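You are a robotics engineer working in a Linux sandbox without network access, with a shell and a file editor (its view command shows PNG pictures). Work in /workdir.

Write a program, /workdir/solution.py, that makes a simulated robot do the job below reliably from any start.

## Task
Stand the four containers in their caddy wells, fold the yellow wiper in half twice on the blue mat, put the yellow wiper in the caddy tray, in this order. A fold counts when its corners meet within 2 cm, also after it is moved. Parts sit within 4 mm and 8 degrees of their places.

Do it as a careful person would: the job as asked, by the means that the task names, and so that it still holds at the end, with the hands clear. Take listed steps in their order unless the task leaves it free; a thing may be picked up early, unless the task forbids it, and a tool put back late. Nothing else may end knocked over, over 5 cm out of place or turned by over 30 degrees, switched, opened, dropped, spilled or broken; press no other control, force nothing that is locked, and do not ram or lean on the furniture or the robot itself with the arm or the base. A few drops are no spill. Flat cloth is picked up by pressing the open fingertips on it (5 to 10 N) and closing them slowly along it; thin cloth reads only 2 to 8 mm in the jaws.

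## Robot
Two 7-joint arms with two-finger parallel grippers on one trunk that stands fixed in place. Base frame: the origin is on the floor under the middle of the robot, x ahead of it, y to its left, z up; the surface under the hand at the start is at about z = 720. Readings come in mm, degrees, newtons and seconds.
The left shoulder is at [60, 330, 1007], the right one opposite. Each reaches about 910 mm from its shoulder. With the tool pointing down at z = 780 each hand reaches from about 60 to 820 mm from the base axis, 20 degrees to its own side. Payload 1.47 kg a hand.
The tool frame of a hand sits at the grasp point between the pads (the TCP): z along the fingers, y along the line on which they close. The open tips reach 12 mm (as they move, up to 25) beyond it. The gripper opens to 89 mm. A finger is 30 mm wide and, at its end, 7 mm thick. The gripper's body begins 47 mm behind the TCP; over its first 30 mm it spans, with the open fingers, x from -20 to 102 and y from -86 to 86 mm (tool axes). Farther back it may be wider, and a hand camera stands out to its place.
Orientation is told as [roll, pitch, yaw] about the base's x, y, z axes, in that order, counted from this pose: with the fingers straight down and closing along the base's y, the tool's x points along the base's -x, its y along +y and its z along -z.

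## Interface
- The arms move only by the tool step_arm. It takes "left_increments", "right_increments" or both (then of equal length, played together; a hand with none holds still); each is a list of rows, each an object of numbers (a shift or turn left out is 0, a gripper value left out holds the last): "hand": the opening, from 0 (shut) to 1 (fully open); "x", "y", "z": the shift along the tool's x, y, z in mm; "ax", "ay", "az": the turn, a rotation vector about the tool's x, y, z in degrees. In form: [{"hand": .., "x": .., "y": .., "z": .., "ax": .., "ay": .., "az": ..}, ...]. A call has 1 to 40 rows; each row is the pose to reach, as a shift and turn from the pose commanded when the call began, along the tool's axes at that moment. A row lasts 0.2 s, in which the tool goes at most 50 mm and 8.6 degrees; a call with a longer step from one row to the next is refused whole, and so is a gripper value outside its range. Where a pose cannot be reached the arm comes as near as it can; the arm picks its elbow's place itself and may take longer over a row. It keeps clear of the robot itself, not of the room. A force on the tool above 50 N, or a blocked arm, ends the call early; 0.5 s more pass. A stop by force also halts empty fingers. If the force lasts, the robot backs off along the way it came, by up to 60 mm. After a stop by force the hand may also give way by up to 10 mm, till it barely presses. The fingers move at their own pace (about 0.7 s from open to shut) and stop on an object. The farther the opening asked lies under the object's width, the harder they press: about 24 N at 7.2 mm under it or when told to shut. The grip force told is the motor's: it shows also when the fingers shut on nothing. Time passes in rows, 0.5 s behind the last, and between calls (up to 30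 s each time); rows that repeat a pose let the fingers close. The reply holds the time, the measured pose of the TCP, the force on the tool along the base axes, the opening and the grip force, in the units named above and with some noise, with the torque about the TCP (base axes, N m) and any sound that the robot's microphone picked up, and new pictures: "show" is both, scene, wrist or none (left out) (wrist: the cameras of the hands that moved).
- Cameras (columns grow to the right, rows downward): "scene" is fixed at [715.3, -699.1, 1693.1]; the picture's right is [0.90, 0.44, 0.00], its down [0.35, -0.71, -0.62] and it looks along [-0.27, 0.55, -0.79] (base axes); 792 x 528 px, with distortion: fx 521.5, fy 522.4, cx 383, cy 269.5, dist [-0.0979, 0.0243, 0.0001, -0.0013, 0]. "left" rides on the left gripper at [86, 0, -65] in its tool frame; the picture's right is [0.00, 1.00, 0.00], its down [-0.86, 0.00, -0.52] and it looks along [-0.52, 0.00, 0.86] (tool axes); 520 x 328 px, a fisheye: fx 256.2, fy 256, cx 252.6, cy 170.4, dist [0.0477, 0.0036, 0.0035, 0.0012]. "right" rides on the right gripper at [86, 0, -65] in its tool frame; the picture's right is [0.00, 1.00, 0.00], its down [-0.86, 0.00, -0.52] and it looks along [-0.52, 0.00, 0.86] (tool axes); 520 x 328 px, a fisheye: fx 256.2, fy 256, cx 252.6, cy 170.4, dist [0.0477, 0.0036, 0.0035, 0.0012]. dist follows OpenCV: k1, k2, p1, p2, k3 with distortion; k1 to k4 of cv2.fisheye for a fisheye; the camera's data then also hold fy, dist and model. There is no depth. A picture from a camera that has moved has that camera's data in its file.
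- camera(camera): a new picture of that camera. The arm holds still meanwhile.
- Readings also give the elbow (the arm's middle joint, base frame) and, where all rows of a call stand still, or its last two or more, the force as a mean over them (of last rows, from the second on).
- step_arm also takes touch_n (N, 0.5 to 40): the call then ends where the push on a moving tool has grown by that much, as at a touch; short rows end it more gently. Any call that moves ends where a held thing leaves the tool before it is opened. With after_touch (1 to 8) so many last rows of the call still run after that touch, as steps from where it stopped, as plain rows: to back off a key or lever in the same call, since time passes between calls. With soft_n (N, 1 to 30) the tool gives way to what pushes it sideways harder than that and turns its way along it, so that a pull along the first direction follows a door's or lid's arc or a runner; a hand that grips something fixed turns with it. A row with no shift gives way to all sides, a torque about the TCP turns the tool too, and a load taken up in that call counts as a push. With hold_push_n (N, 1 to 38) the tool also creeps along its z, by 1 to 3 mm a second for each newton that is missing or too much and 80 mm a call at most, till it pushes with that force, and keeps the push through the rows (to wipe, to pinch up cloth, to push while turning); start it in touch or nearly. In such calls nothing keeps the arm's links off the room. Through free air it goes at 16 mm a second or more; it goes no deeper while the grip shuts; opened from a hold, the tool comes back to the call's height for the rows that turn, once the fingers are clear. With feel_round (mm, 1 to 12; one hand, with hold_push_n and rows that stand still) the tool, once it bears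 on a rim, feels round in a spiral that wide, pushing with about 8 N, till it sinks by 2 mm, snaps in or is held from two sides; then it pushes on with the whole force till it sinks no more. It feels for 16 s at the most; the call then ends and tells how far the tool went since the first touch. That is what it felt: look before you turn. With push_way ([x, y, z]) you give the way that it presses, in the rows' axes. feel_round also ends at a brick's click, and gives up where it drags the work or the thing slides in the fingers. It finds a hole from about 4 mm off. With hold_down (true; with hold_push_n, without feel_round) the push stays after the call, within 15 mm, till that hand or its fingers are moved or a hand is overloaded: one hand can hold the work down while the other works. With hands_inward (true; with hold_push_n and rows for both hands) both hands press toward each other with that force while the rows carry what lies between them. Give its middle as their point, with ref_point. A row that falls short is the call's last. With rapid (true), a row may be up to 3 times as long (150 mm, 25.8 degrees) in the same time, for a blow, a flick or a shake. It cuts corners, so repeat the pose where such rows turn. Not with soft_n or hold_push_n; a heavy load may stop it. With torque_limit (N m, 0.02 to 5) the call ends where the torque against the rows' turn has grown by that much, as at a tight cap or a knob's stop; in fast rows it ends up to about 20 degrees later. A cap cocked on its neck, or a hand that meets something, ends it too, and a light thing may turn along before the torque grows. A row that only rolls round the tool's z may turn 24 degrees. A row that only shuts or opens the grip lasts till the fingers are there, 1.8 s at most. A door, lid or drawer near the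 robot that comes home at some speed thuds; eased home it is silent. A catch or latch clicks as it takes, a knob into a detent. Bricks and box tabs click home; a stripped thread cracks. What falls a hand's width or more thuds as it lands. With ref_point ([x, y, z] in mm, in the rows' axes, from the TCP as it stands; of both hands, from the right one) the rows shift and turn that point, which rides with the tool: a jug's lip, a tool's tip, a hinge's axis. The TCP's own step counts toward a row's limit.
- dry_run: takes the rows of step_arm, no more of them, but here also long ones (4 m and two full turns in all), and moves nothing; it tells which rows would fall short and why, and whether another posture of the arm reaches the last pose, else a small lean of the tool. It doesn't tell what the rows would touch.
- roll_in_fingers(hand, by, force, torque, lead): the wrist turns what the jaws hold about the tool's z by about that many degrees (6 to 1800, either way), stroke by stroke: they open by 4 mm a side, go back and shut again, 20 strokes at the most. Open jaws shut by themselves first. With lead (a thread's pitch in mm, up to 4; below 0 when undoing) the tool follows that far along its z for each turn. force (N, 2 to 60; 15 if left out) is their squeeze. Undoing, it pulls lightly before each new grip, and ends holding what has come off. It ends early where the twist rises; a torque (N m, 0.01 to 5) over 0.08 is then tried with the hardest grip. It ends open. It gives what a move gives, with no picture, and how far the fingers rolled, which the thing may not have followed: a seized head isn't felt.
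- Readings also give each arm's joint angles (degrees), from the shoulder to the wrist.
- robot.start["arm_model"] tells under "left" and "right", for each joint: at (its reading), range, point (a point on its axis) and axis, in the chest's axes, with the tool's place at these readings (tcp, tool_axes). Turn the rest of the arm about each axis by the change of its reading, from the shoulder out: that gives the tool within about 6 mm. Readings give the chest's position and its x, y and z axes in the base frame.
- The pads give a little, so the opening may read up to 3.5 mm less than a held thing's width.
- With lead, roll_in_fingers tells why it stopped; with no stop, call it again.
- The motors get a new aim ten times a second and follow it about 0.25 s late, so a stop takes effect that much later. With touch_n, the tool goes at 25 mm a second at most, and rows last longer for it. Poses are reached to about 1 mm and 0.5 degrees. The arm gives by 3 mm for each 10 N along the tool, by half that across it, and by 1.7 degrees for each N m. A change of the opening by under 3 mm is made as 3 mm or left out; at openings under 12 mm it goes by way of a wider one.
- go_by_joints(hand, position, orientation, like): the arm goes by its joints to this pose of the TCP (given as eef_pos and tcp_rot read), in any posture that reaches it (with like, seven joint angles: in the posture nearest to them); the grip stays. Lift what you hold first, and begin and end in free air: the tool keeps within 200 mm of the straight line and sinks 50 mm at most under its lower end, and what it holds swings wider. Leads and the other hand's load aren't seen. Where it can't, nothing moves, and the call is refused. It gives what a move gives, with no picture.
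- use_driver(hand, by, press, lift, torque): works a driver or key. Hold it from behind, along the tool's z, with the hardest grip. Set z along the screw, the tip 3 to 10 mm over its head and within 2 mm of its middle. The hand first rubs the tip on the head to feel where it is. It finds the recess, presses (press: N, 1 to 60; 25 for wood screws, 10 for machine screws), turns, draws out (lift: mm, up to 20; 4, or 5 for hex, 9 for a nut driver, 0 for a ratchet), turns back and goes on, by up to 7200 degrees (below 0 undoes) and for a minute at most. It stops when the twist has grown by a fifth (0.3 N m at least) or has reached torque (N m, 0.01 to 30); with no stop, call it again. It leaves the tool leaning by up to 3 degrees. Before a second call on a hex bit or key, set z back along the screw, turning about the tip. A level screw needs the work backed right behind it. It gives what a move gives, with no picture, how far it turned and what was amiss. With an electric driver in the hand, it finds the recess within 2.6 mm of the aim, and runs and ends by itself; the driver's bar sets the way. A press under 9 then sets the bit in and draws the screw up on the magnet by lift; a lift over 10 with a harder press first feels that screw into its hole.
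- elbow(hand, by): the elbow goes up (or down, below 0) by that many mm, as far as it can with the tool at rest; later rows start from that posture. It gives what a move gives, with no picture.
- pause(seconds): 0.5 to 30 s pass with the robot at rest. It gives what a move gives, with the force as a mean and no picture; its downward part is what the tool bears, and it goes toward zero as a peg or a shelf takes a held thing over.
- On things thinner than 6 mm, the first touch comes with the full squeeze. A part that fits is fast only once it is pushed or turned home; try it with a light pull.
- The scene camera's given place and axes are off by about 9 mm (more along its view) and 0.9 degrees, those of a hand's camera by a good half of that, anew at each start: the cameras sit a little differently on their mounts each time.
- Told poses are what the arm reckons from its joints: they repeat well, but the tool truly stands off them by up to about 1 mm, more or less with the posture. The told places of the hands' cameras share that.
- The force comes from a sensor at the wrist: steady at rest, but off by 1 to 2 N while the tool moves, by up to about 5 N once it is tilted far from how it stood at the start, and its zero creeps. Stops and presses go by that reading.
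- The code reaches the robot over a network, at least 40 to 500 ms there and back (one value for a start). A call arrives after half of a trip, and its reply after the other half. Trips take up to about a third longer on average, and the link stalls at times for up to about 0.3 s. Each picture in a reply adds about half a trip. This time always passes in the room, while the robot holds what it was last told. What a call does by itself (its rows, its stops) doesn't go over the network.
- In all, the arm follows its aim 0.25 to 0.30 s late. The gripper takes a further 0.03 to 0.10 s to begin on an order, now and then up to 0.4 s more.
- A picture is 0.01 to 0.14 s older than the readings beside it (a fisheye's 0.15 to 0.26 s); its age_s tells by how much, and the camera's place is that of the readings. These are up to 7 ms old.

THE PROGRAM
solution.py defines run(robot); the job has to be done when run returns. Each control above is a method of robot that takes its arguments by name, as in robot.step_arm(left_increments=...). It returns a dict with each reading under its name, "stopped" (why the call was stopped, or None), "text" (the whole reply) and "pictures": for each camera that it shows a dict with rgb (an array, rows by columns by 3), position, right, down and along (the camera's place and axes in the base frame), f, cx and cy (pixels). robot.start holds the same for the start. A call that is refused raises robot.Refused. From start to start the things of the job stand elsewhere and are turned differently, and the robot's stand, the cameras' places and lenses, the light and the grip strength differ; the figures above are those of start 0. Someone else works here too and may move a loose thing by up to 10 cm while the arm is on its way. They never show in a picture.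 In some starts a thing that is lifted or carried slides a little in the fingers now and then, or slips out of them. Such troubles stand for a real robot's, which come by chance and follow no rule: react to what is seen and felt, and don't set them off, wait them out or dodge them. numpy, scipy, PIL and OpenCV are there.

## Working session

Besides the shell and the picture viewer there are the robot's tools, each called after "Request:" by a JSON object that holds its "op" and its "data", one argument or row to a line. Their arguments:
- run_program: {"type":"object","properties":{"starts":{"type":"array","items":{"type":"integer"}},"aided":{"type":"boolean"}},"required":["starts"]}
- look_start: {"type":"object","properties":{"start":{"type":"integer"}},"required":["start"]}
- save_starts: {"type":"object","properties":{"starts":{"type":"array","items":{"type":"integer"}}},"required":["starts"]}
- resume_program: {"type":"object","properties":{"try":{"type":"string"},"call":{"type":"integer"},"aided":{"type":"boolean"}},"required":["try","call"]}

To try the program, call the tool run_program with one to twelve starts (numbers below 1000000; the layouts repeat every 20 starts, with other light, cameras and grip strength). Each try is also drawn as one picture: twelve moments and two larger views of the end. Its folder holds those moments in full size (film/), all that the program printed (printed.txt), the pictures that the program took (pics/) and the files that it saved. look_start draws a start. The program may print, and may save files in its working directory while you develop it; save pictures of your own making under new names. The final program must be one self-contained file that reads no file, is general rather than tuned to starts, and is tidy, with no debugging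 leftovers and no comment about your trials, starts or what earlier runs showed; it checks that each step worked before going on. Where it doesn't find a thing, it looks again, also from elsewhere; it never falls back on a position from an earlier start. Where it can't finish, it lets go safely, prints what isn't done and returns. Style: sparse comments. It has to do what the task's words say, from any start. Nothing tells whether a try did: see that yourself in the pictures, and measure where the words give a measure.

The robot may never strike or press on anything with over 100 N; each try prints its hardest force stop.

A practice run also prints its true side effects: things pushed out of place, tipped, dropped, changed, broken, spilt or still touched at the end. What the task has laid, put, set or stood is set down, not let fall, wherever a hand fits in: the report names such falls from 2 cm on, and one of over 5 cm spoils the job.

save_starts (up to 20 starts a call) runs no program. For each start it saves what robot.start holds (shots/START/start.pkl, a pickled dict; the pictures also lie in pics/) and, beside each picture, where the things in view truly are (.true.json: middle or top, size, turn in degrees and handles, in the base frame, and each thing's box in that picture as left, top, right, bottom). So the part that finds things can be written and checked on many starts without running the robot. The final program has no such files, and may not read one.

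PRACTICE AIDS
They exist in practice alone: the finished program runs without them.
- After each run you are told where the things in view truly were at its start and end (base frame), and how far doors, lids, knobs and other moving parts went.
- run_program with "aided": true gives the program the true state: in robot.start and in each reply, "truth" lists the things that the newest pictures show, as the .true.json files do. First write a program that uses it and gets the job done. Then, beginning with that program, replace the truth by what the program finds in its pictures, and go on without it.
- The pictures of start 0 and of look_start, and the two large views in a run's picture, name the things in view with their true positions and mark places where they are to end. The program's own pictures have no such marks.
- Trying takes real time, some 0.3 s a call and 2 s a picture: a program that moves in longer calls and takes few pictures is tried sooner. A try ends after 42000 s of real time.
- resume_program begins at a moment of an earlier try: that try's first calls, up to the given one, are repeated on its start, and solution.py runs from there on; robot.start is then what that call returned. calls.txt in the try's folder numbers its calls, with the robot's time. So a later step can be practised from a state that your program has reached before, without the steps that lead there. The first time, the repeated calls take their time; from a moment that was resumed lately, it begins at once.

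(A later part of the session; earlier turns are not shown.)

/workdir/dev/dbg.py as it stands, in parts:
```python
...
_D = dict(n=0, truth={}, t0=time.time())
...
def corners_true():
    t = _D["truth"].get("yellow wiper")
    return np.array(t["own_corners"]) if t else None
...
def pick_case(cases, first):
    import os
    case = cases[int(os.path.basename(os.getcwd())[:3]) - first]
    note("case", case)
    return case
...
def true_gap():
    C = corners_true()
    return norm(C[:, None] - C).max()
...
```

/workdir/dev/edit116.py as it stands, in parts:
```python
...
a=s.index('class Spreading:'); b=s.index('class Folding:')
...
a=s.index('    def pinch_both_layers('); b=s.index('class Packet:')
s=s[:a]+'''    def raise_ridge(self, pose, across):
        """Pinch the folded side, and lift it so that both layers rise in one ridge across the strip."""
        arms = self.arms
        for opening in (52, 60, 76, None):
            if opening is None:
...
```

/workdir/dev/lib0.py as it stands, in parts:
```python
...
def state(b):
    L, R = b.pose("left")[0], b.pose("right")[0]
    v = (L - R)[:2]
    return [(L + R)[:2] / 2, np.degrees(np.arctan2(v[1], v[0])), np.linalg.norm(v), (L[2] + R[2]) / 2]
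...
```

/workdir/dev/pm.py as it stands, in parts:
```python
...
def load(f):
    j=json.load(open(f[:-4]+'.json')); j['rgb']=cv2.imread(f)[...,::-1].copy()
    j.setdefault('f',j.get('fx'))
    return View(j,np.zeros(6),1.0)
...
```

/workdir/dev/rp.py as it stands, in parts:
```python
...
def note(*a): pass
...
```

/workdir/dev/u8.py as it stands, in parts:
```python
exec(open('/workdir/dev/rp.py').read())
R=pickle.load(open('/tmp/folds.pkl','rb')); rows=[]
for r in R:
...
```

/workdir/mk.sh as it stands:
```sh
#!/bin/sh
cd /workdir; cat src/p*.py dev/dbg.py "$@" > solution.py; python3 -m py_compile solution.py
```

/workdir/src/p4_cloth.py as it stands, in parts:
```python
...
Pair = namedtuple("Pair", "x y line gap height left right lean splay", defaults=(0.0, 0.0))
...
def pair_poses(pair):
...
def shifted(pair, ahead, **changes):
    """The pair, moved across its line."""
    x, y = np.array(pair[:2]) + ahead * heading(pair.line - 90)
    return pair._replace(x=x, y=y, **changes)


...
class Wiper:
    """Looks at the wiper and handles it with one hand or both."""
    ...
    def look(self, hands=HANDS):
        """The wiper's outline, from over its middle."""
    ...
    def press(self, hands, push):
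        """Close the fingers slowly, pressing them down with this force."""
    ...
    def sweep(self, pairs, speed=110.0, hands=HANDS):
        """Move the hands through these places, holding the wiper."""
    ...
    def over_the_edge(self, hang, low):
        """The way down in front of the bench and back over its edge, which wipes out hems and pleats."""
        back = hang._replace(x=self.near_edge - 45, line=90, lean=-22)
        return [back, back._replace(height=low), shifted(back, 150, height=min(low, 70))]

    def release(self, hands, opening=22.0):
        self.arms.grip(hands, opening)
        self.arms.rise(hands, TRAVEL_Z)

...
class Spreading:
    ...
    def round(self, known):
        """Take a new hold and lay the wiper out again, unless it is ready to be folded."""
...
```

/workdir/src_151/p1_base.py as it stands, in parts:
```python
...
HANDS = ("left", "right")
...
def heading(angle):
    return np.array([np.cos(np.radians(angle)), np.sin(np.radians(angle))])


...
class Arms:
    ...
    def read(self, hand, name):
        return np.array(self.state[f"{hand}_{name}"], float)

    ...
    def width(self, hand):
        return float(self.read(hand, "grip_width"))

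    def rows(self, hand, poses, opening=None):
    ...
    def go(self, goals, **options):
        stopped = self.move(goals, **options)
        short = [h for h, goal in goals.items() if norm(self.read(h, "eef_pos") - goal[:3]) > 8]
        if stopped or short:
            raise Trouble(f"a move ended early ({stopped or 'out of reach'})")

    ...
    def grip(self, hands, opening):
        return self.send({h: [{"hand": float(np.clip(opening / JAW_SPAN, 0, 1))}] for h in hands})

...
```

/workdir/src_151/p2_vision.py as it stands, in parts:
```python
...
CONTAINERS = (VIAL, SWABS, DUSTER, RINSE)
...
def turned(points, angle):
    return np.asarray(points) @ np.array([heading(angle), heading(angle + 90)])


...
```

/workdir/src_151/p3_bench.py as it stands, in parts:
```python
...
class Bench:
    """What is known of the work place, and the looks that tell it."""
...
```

View /workdir/dev/m.png

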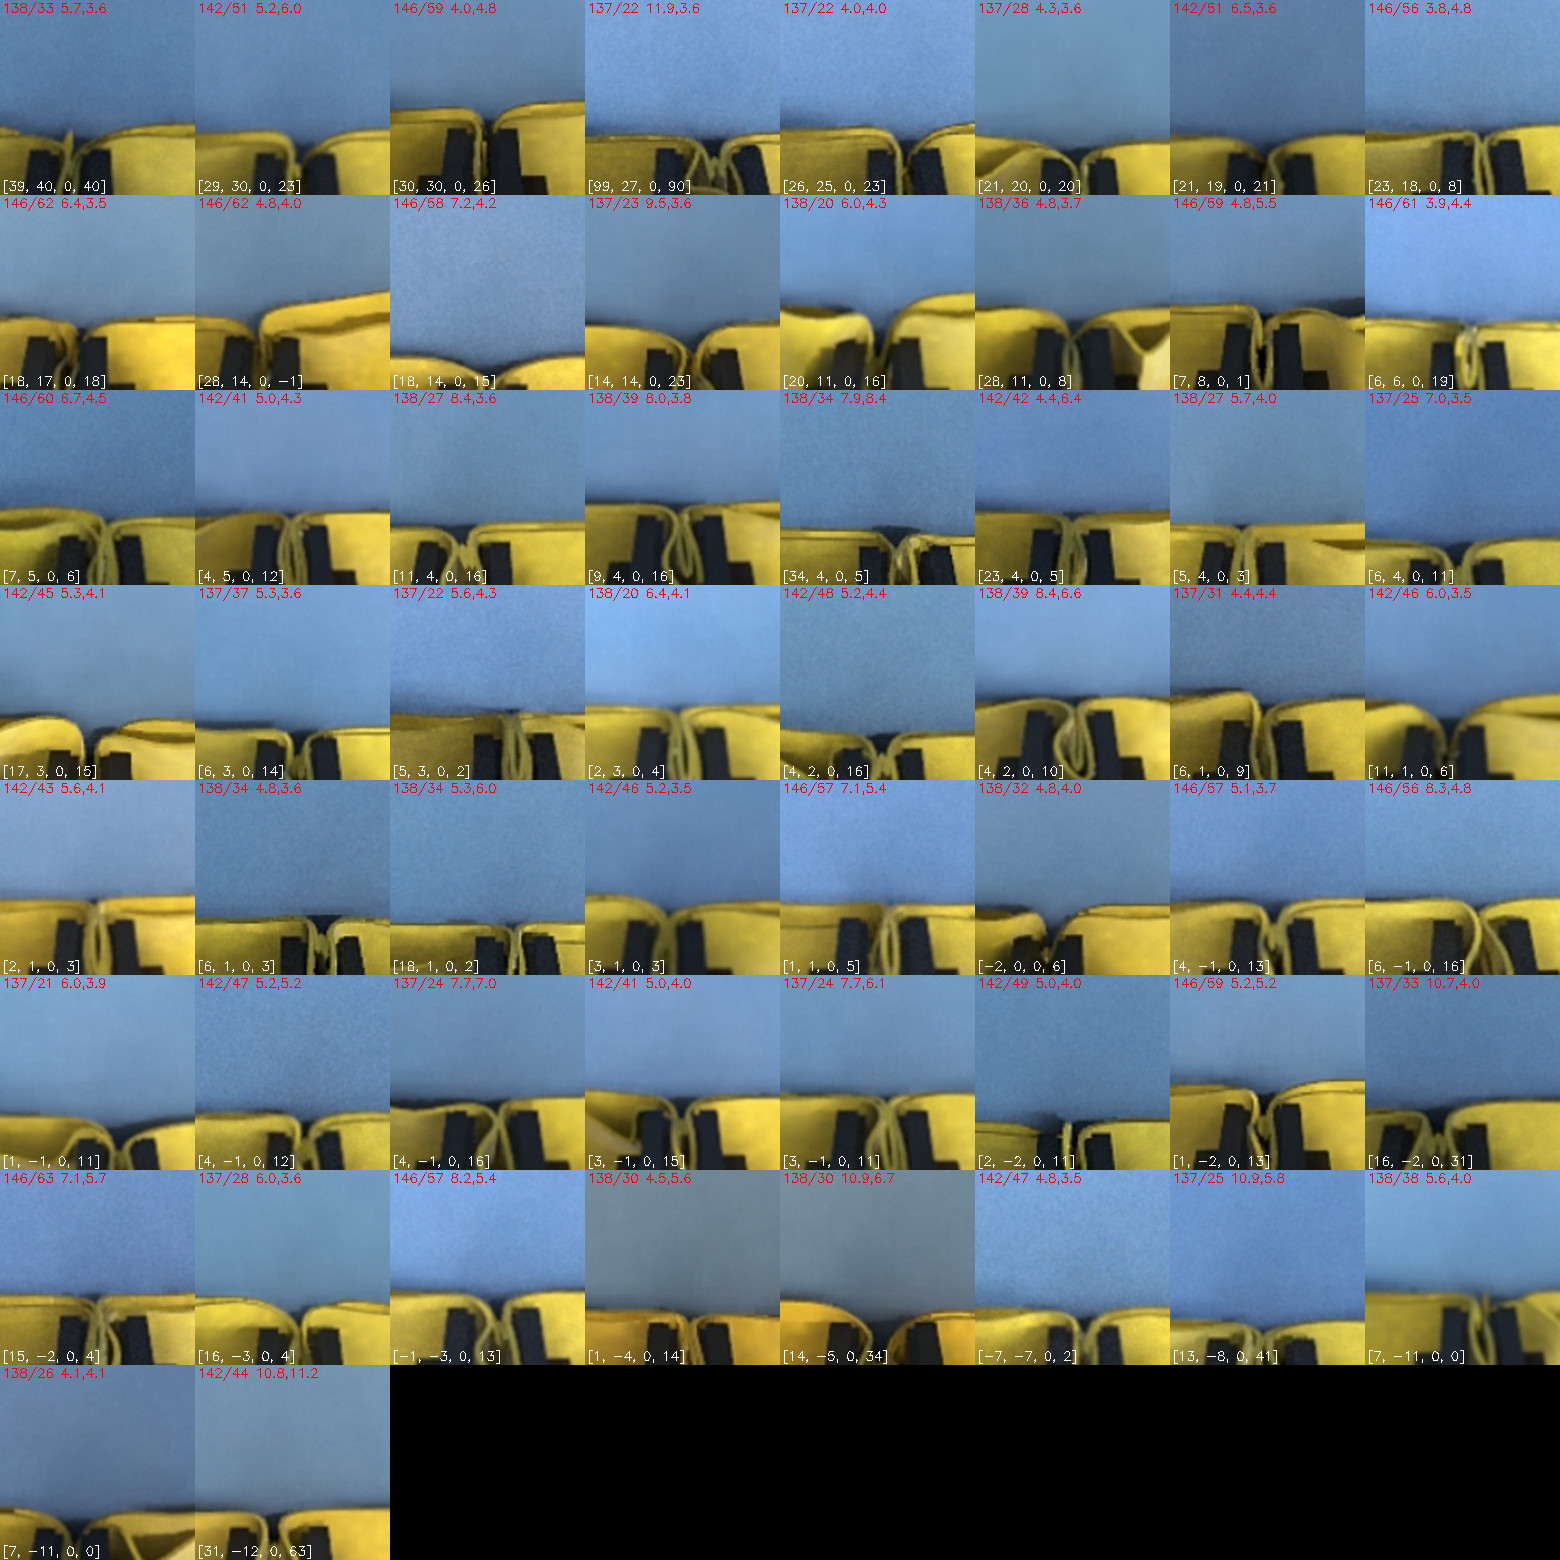

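```bash
cd /workdir; awk '$2>345 && $2<425' runs/146_start59/calls.txt | sed 's/ s step_arm//' | tr '\n' ';'; echo; grep -A16 "^FLAT 346" runs/146_start59/log.txt | cut -c1-200
```

```text
195 346.9;196 347.0 s camera;197 348.2 s elbow;198 352.0;199 353.2;200 354.4;201 362.6;202 363.3;203 366.1;204 366.1 s camera;205 370.6;206 377.2;207 378.9;208 381.1;209 384.2;210 386.4;211 386.5 s camera;212 390.4;213 391.9 s elbow;214 393.4;215 394.7;216 401.1;217 401.2 s camera;218 409.8;219 412.2;220 413.2;221 414.7;222 417.5;223 421.6;224 421.7 s camera;225 423.9;
FLAT 346.90
  elbow left -87 -61 [-0.4 -0.1 -0.3  0.   0.   0.   1.3]
  press {'left': (2.5, 746.1), 'right': (3.5, 745.7)}
  T fold hang [[484,198,743],[478,-98,740],[468,-98,740],[470,195,742]] d [296,10,293,14,296,293] 0.08
  T v49 strip_middle [[529,139,721],[237,77,721],[240,78,723],[527,137,723]] d [299,4,293,3,295,296] 0.52
  rect [398.6  37.4] 11.76 [296.  146.5]
  LOCAL strip flaw 3.7 [[149,1,1],[-149,0,1],[-146,0,3],[147,-1,3]]
VARIANT 6
  elbow left -162 -47 [-0.9 -0.1 -0.3 -0.1  0.1  0.3  1.5]
  press {'left': (4.0, 747.4), 'right': (4.8, 748.0)}
  LOCAL pinched v50 [[109,84,1],[-116,67,1],[-114,67,3],[107,82,3]]
  T v51 is_square [[328,111,725],[305,92,721],[324,110,726],[330,110,721]] d [30,27,8,5,4,31] 0.27
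  rect [391.4  37.9] 3.06 [158.  148.5]
  PACKET size [158.  148.5] stagger 6.50 heel 4.73 diagonal 138.06 true ([[-1, 3, 1, -3], [-8, 21, -5, -9], [5, 1, 6, 1]], 31)
  MEASURE v53 fan 28.24 curl 5.56 back 9.00 true ([[-1, 3, 1, -3], [-8, 21, -5, -9], [5, 1, 6, 1]], 31)
  PLAIN 0.13 21.80
REDO 431.80
```

```bash
cd /workdir; cat > dev/u9.py <<'E'
exec(open('/workdir/dev/rp.py').read())
R=pickle.load(open('/tmp/folds.pkl','rb')); rows=[]
for r in R:
    if 'Lpacket' not in r or 'pinched' not in r: continue
    L=r['Lpacket']; a=(L[:,0]+L[:,1])/2**.5; P=r['pinched'][r['o']][:,:2]; S=r['S']+[0,2]
    D=P-S
    rows.append((a[1],'%s m%d %-9s dx %-18s dy %-16s a %-16s rect %s'%(r['d'][-11:].replace('_start','/'),r['o'][0]%2+1,[w for w in r['w'] if ',' in w][-1],str(D[:,0].round().astype(int).tolist()).replace(' ',''),str(D[:,1].round().astype(int).tolist()).replace(' ',''),str(a.round().astype(int).tolist()).replace(' ',''),np.array(r['srect'][:3]))))
for _,s in sorted(rows,reverse=True): print(s)
E
python3 dev/u9.py
```

```text
138/33 m2 5.7,3.6   dx [-30,-31,33,33]    dy [-1,0,1,2]       a [39,40,0,40]     rect [599.8 161.3  12.3]
142/51 m2 5.2,6.0   dx [-34,-35,33,34]    dy [6,6,-2,-2]      a [29,30,0,23]     rect [400.9  38.1  12.2]
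146/59 m2 4.0,4.8   dx [-39,-39,34,33]    dy [9,9,-7,-7]      a [30,30,0,26]     rect [398.6  37.4  11.8]
137/22 m2 11.9,3.6  dx [-38,-30,39,35]    dy [-9,-9,-2,-4]    a [99,27,0,90]     rect [502.  62.  12.]
137/22 m2 4.0,4.0   dx [-34,-36,34,34]    dy [6,5,-1,-2]      a [26,25,0,23]     rect [503.2  62.   12.5]
137/28 m1 4.3,3.6   dx [-31,-30,34,38]    dy [-1,-2,-1,-3]    a [21,20,0,20]     rect [399.8  86.3  12.2]
142/51 m1 6.5,3.6   dx [-33,-30,37,39]    dy [-3,-3,0,0]      a [21,19,0,21]     rect [402.1  35.3  11.3]
146/56 m1 3.8,4.8   dx [-29,-27,29,30]    dy [-1,-2,-3,-4]    a [23,18,0,8]      rect [401.2  85.3  11.3]
146/62 m1 6.4,3.5   dx [-36,-33,39,39]    dy [4,3,6,4]        a [18,17,0,18]     rect [499.3  61.7  12. ]
146/62 m2 4.8,4.0   dx [-44,-44,35,36]    dy [9,13,-3,-2]     a [28,14,0,-1]     rect [503.3  62.7  11.7]
146/58 m1 7.2,4.2   dx [-30,-27,30,32]    dy [1,0,1,0]        a [18,14,0,15]     rect [403.3  36.4  12.3]
137/23 m2 9.5,3.6   dx [-41,-41,42,46]    dy [9,10,9,8]       a [14,14,0,23]     rect [450.8  34.7  12.7]
138/20 m2 6.0,4.3   dx [-41,-38,36,48]    dy [12,10,1,6]      a [20,11,0,16]     rect [450.5 163.4  11.9]
138/36 m2 4.8,3.7   dx [-44,-32,36,37]    dy [3,0,-1,1]       a [28,11,0,8]      rect [400.4  84.4  12.7]
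146/59 m2 4.8,5.5   dx [-40,-41,33,31]    dy [4,8,-2,-1]      a [7,8,0,1]        rect [399.1  36.6  11.7]
146/61 m2 3.9,4.4   dx [-31,-31,41,46]    dy [1,1,5,8]        a [6,6,0,19]       rect [399.4  37.4  12.3]
146/60 m2 6.7,4.5   dx [-26,-27,38,42]    dy [-4,-3,-10,-7]   a [7,5,0,6]        rect [451.7  85.8  12.4]
142/41 m1 5.0,4.3   dx [-32,-33,38,39]    dy [2,1,0,2]        a [4,5,0,12]       rect [398.8  38.4  11.9]
138/27 m1 8.4,3.6   dx [-33,-32,36,39]    dy [1,0,2,-1]       a [11,4,0,16]      rect [450.2  36.2  12.2]
138/39 m1 8.0,3.8   dx [-33,-32,35,37]    dy [0,1,2,1]        a [9,4,0,16]       rect [397.5  37.5  11.9]
138/34 m2 7.9,8.4   dx [-37,-32,33,32]    dy [3,3,4,1]        a [34,4,0,5]       rect [400.7 139.5  12.6]
142/42 m2 4.4,6.4   dx [-40,-35,35,34]    dy [4,3,0,-1]       a [23,4,0,5]       rect [501.4  59.   12.4]
138/27 m2 5.7,4.0   dx [-33,-31,31,32]    dy [0,0,0,-1]       a [5,4,0,3]        rect [449.1  37.4  12.1]
137/25 m1 7.0,3.5   dx [-33,-32,37,36]    dy [0,1,1,0]        a [6,4,0,11]       rect [450.8  36.4  11.9]
142/45 m2 5.3,4.1   dx [-40,-37,36,54]    dy [8,6,4,11]       a [17,3,0,15]      rect [449.8  38.5  12.2]
137/37 m1 5.3,3.6   dx [-33,-28,36,42]    dy [-2,-4,4,3]      a [6,3,0,14]       rect [500.   61.6  12.4]
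137/22 m2 5.6,4.3   dx [-31,-30,36,34]    dy [-1,-2,1,0]      a [5,3,0,2]        rect [506.   61.5  12.3]
138/20 m2 6.4,4.1   dx [-29,-29,34,34]    dy [0,0,1,1]        a [2,3,0,4]        rect [451.5 163.8  12.1]
142/48 m1 5.2,4.4   dx [-29,-28,37,49]    dy [-1,-3,1,4]      a [4,2,0,16]       rect [399.2  86.9  12. ]
138/39 m1 8.4,6.6   dx [-31,-31,38,38]    dy [2,2,2,2]        a [4,2,0,10]       rect [398.1  37.2  11.5]
137/31 m1 4.4,4.4   dx [-29,-28,38,41]    dy [-2,-3,6,4]      a [6,1,0,9]        rect [399.4  35.9  11.8]
142/46 m2 6.0,3.5   dx [-41,-38,36,40]    dy [7,6,3,5]        a [11,1,0,6]       rect [399.   37.4  11.8]
142/43 m2 5.6,4.1   dx [-33,-32,31,31]    dy [-1,0,-3,-3]     a [2,1,0,3]        rect [449.9  35.3  12.7]
138/34 m2 4.8,3.6   dx [-26,-25,37,37]    dy [-7,-8,-4,-3]    a [6,1,0,3]        rect [399.5 139.2  12.4]
138/34 m2 5.3,6.0   dx [-38,-34,36,36]    dy [2,2,2,2]        a [18,1,0,2]       rect [396.1 138.5  12.3]
142/46 m2 5.2,3.5   dx [-29,-29,36,36]    dy [-3,-3,-2,-2]    a [3,1,0,3]        rect [398.3  36.5  12.3]
146/57 m2 7.1,5.4   dx [-29,-28,35,35]    dy [-2,-2,-2,-1]    a [1,1,0,5]        rect [498.2  59.5  12.2]
138/32 m2 4.8,4.0   dx [-33,-34,39,48]    dy [3,2,-2,7]       a [-2,0,0,6]       rect [551.2 110.9  12.2]
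146/57 m1 5.1,3.7   dx [-34,-31,37,39]    dy [1,-1,-1,-1]     a [4,-1,0,13]      rect [502.1  61.2  11.8]
146/56 m1 8.3,4.8   dx [-33,-33,36,41]    dy [2,2,2,1]        a [6,-1,0,16]      rect [400.2  86.6  11.9]
137/21 m1 6.0,3.9   dx [-31,-32,39,44]    dy [0,1,4,4]        a [1,-1,0,11]      rect [399.1  38.3  12.2]
142/47 m1 5.2,5.2   dx [-31,-30,39,41]    dy [-3,-4,0,2]      a [4,-1,0,12]      rect [449.8  37.   11.9]
137/24 m1 7.7,7.0   dx [-33,-31,37,38]    dy [-6,-4,5,2]      a [4,-1,0,16]      rect [452.  136.9  11.5]
142/41 m1 5.0,4.0   dx [-28,-28,37,49]    dy [-2,-2,3,6]      a [3,-1,0,15]      rect [400.6  37.1  11.5]
137/24 m1 7.7,6.1   dx [-32,-32,36,37]    dy [1,1,2,2]        a [3,-1,0,11]      rect [449.5 136.   12.3]
142/49 m1 5.0,4.0   dx [-30,-28,37,43]    dy [-6,-5,2,-1]     a [2,-2,0,11]      rect [451.3  86.3  12. ]
146/59 m1 5.2,5.2   dx [-33,-31,38,41]    dy [5,2,1,1]        a [1,-2,0,13]      rect [399.   36.3  12.1]
137/33 m1 10.7,4.0  dx [-31,-27,40,37]    dy [1,-1,4,2]       a [16,-2,0,31]     rect [599.3 159.4  11.5]
146/63 m2 7.1,5.7   dx [-33,-31,34,35]    dy [1,2,-1,-2]      a [15,-2,0,4]      rect [451.3  34.3  11.8]
137/28 m2 6.0,3.6   dx [-35,-34,39,38]    dy [1,0,-1,1]       a [16,-3,0,4]      rect [399.2  85.8  12.2]
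146/57 m1 8.2,5.4   dx [-30,-31,36,38]    dy [1,1,2,2]        a [-1,-3,0,13]     rect [501.6  62.7  12.1]
138/30 m1 4.5,5.6   dx [-34,-33,35,38]    dy [2,2,1,2]        a [1,-4,0,14]      rect [439.6  38.2  12.4]
138/30 m1 10.9,6.7  dx [-38,-34,40,44]    dy [-2,-4,6,6]      a [14,-5,0,34]     rect [441.2  38.   13.6]
142/47 m2 4.8,3.5   dx [-31,-32,31,33]    dy [-10,-10,0,0]    a [-7,-7,0,2]      rect [449.3  37.8  12.1]
137/25 m1 10.9,5.8  dx [-31,-28,41,43]    dy [-7,-4,2,3]      a [13,-8,0,41]     rect [450.4  36.3  11.8]
138/38 m2 5.6,4.0   dx [-35,-32,32,32]    dy [-4,-3,-5,-4]    a [7,-11,0,0]      rect [398.  110.6  12.3]
138/26 m2 4.1,4.1   dx [-43,-32,35,34]    dy [2,-1,-1,-3]     a [7,-11,0,0]      rect [400.   37.7  11.8]
142/44 m1 10.8,11.2 dx [-35,-28,38,35]    dy [-1,-1,8,2]      a [31,-12,0,63]    rect [450.4 135.6  11.2]
```

```bash
cd /workdir; cat > dev/e2.py <<'E'
def run(robot):
    k = pick_case(CASES, FIRST)
    b = Bench(robot)
    b.mounts, b.middle, b.caddy, b.heap, *more = pickle.load(open("/workdir/runs/%s/bench.pkl" % TRY, "rb"))
    if more: b.gains, b.ends = more
    b.seated = set(CONTAINERS); _D["robot"], _D["aided"] = robot, True
    wiper = Wiper(b); arms = b.arms
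    def local(tag, line, centre=None):
        b.look("left"); C = corners_true()[ORDER]; L = turned(C[:, :2] - (C[2, :2] if centre is None else centre), 90 - line)
        note(tag, str(np.c_[L, C[:, 2] - 720].T.round().astype(int).tolist()).replace(" ", ""), round(true_gap()), [arms.width(h) for h in HANDS])
    try:
        middle, turn = np.array(RECT[:2]), RECT[2]
        out = k.get("out", 0)
        take = shifted(Pair(*(middle + (out / 2 - 2 + k.get("side", 0)) * heading(turn + 90)), turn + 90 + k.get("skew", 0), 114 + out, 3, 180, 0, splay=1), k.get("ahead", 0))
        arms.go(pair_poses(take), speed=90, opening=k.get("o"))
        wiper.press(HANDS, k.get("push", 6))
        local("pinched", take.line, take[:2])
        hang = take._replace(height=150, splay=4, gap=take.gap + k.get("pull", 0))
        high, low, _ = wiper.over_the_edge(hang._replace(y=wiper.lane + 40), 55)
        laid = [shifted(low, ahead, height=13, lean=-30) for ahead in (130, 260)]
        if k.get("watch"):
            wiper.sweep([take, hang], 80); local("hang", take.line)
            wiper.sweep([hang, high, low], 80); local("low", 90)
            wiper.sweep([low, shifted(low, 70)], 80); local("edge", 90)
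            wiper.sweep([shifted(low, 70), *laid], 80)
        else:
            wiper.sweep([take, hang, high, low, shifted(low, 70), *laid], 80)
        local("laid", 90)
        if k.get("watch"): b.look("right"); arms.grip(HANDS, 22); local("open", 90)
        wiper.release(HANDS)
        local("END", 90)
    except Exception:
        import traceback; note("CRASH", traceback.format_exc()[-900:])
    note("wall", time.time() - _D["t0"], time.ctime(), arms.state["t"])
E
cat > dev/e2c.py <<'E'
TRY, RECT, ORDER = "146_start59", [398.6, 37.4, 11.76], [3, 0, 1, 2]
FIRST, CASES = 155, [dict(watch=1), dict(ahead=-3), dict(ahead=-6)]
E
./mk.sh dev/e2.py dev/e2c.py
```

```text
(no output)
```

Request:
{"op": "resume_program", "data": {
  "try": "146_start59",
  "call": 214,
  "aided": true
}}

```text
start 59: the program ran to its end; ended at 423 s after 18 calls; force stops 0; side effects: none; picture: runs/155_start59/film.png
truly, at the start (base frame, mm): rinse bottle middle [611.0, 225.0, 790.0], turned 47.0 degrees; swab canister middle [396.0, 7.0, 773.0], turned -69.0 degrees; duster can middle [412.0, 257.0, 782.0], turned 147.0 degrees; lens fluid vial middle [278.0, 313.0, 764.0], turned -142.0 degrees; yellow wiper middle [387.0, -151.0, 736.0], its own corners [[418.0, -104.0, 721.0], [475.0, -167.0, 734.0], [302.0, -249.0, 721.0], [351.0, -72.0, 721.0]], 30% lying open; blue mat top [430.0, -130.0, 720.0], turned -90.0 degrees; caddy tray top [370.0, -440.0, 724.0], turned -90.0 degrees; wipe-down caddy middle [406.0, -440.0, 737.0], turned -90.0 degrees; laser line leaflet middle [741.0, -150.0, 853.0], turned 90.0 degrees
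truly, at the end (base frame, mm): rinse bottle middle [509.0, -359.0, 794.0], turned 45.0 degrees; swab canister middle [510.0, -535.0, 777.0], turned -71.0 degrees; duster can middle [509.0, -476.0, 786.0], turned -147.0 degrees; lens fluid vial middle [509.0, -419.0, 768.0], turned 37.0 degrees; yellow wiper middle [390.0, 46.0, 726.0], its own corners [[324.0, 113.0, 723.0], [322.0, 125.0, 722.0], [322.0, 118.0, 725.0], [326.0, 112.0, 721.0]], 26% lying open; blue mat top [430.0, -130.0, 720.0], turned -90.0 degrees; caddy tray top [369.0, -440.0, 724.0], turned -90.0 degrees; laser line leaflet middle [741.0, -150.0, 853.0], turned 90.0 degrees
```

Request:
{"op": "resume_program", "data": {
  "try": "146_start59",
  "call": 214,
  "aided": true
}}

```text
start 59: the program ran to its end; ended at 416 s after 9 calls; force stops 0; side effects: none; picture: runs/156_start59/film.png
truly, at the start (base frame, mm): rinse bottle middle [611.0, 225.0, 790.0], turned 47.0 degrees; swab canister middle [396.0, 7.0, 773.0], turned -69.0 degrees; duster can middle [412.0, 257.0, 782.0], turned 147.0 degrees; lens fluid vial middle [278.0, 313.0, 764.0], turned -142.0 degrees; yellow wiper middle [387.0, -151.0, 736.0], its own corners [[418.0, -104.0, 721.0], [475.0, -167.0, 734.0], [302.0, -249.0, 721.0], [351.0, -72.0, 721.0]], 30% lying open; blue mat top [430.0, -130.0, 720.0], turned -90.0 degrees; caddy tray top [370.0, -440.0, 724.0], turned -90.0 degrees; wipe-down caddy middle [406.0, -440.0, 737.0], turned -90.0 degrees; laser line leaflet middle [741.0, -150.0, 853.0], turned 90.0 degrees
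truly, at the end (base frame, mm): rinse bottle middle [509.0, -359.0, 794.0], turned 45.0 degrees; swab canister middle [510.0, -535.0, 777.0], turned -71.0 degrees; duster can middle [509.0, -476.0, 786.0], turned -147.0 degrees; lens fluid vial middle [509.0, -419.0, 768.0], turned 37.0 degrees; yellow wiper middle [396.0, 41.0, 723.0], its own corners [[323.0, 110.0, 723.0], [320.0, 109.0, 723.0], [326.0, 107.0, 726.0], [325.0, 109.0, 721.0]], 26% lying open; blue mat top [430.0, -130.0, 720.0], turned -90.0 degrees; caddy tray top [369.0, -440.0, 724.0], turned -90.0 degrees; laser line leaflet middle [741.0, -150.0, 853.0], turned 90.0 degrees
```

Request:
{"op": "resume_program", "data": {
  "try": "146_start59",
  "call": 214,
  "aided": true
}}

```text
start 59: the program ran to its end; ended at 416 s after 9 calls; force stops 0; side effects: none; picture: runs/157_start59/film.png
truly, at the start (base frame, mm): rinse bottle middle [611.0, 225.0, 790.0], turned 47.0 degrees; swab canister middle [396.0, 7.0, 773.0], turned -69.0 degrees; duster can middle [412.0, 257.0, 782.0], turned 147.0 degrees; lens fluid vial middle [278.0, 313.0, 764.0], turned -142.0 degrees; yellow wiper middle [387.0, -151.0, 736.0], its own corners [[418.0, -104.0, 721.0], [475.0, -167.0, 734.0], [302.0, -249.0, 721.0], [351.0, -72.0, 721.0]], 30% lying open; blue mat top [430.0, -130.0, 720.0], turned -90.0 degrees; caddy tray top [370.0, -440.0, 724.0], turned -90.0 degrees; wipe-down caddy middle [406.0, -440.0, 737.0], turned -90.0 degrees; laser line leaflet middle [741.0, -150.0, 853.0], turned 90.0 degrees
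truly, at the end (base frame, mm): rinse bottle middle [509.0, -359.0, 794.0], turned 45.0 degrees; swab canister middle [510.0, -535.0, 777.0], turned -71.0 degrees; duster can middle [509.0, -476.0, 786.0], turned -147.0 degrees; lens fluid vial middle [509.0, -419.0, 768.0], turned 37.0 degrees; yellow wiper middle [395.0, 40.0, 724.0], its own corners [[309.0, 98.0, 723.0], [321.0, 105.0, 725.0], [335.0, 114.0, 725.0], [326.0, 110.0, 721.0]], 27% lying open; blue mat top [430.0, -130.0, 720.0], turned -90.0 degrees; caddy tray top [369.0, -440.0, 724.0], turned -90.0 degrees; laser line leaflet middle [741.0, -150.0, 853.0], turned 90.0 degrees
```

```bash
cd /workdir; cat runs/15[567]_start59/log.txt | cut -c1-200; python3 - <<'E'
import cv2,glob,numpy as np
F=[f for r in (155,156,157) for f in sorted(glob.glob('/workdir/runs/%d_start59/pics/*.png'%r)) if '000_' not in f]
ims=[cv2.resize(cv2.imread(f)[70:300,138:368],(390,390),interpolation=cv2.INTER_CUBIC) for f in F]
for im,f in zip(ims,F): cv2.putText(im,f[14:17]+' '+f.split('/')[-1],(2,14),0,.5,(0,0,255),1)
ims+=[ims[0]*0]*(-len(ims)%4)
cv2.imwrite('/workdir/dev/m.png',np.vstack([np.hstack(ims[i:i+4]) for i in range(0,len(ims),4)]))
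E
```

```text
case {'watch': 1}
  press {'left': (6.0, 747.5), 'right': (8.8, 746.5)}
pinched [[113,116,-115,-113],[75,77,76,74],[3,1,1,3]] 231 [6.0, 8.8]
hang [[7,-3,0,-23],[-17,-15,0,-4],[31,26,29,30]] 33 [5.2, 8.0]
low [[21,8,0,-22],[23,22,0,28],[-62,-67,-63,22]] 94 [4.8, 8.0]
edge [[20,8,0,-12],[-9,-8,0,-11],[-52,-56,-53,-45]] 33 [4.8, 8.0]
laid [[3,1,0,0],[-13,-11,0,-7],[1,3,3,5]] 13 [4.8, 8.0]
open [[3,1,0,-1],[-13,-12,0,-7],[1,3,3,5]] 13 [22.0, 22.0]
END [[4,2,0,0],[-13,-12,0,-7],[1,3,2,5]] 14 [22.0, 22.0]
wall 790.09 Tue Jan  5 06:41:58 2027 422.60
case {'ahead': -3}
  press {'left': (5.2, 747.4), 'right': (6.8, 747.7)}
pinched [[117,120,-116,-113],[73,74,70,70],[3,1,1,3]] 236 [5.2, 6.8]
laid [[5,3,0,5],[1,2,0,-3],[1,3,3,6]] 7 [5.2, 4.0]
END [[5,3,0,6],[0,1,0,-2],[1,3,3,6]] 7 [22.0, 22.0]
wall 93.16 Tue Jan  5 06:44:00 2027 415.50
case {'ahead': -6}
  press {'left': (13.2, 748.0), 'right': (3.5, 746.3)}
pinched [[118,120,-108,-107],[72,74,68,68],[4,1,1,3]] 229 [13.2, 3.5]
laid [[5,-12,0,13],[5,-8,0,8],[1,3,5,6]] 30 [12.5, 3.5]
END [[5,-12,0,14],[5,-7,0,9],[1,3,5,5]] 31 [22.5, 21.5]
wall 104.15 Tue Jan  5 06:46:13 2027 415.80
```

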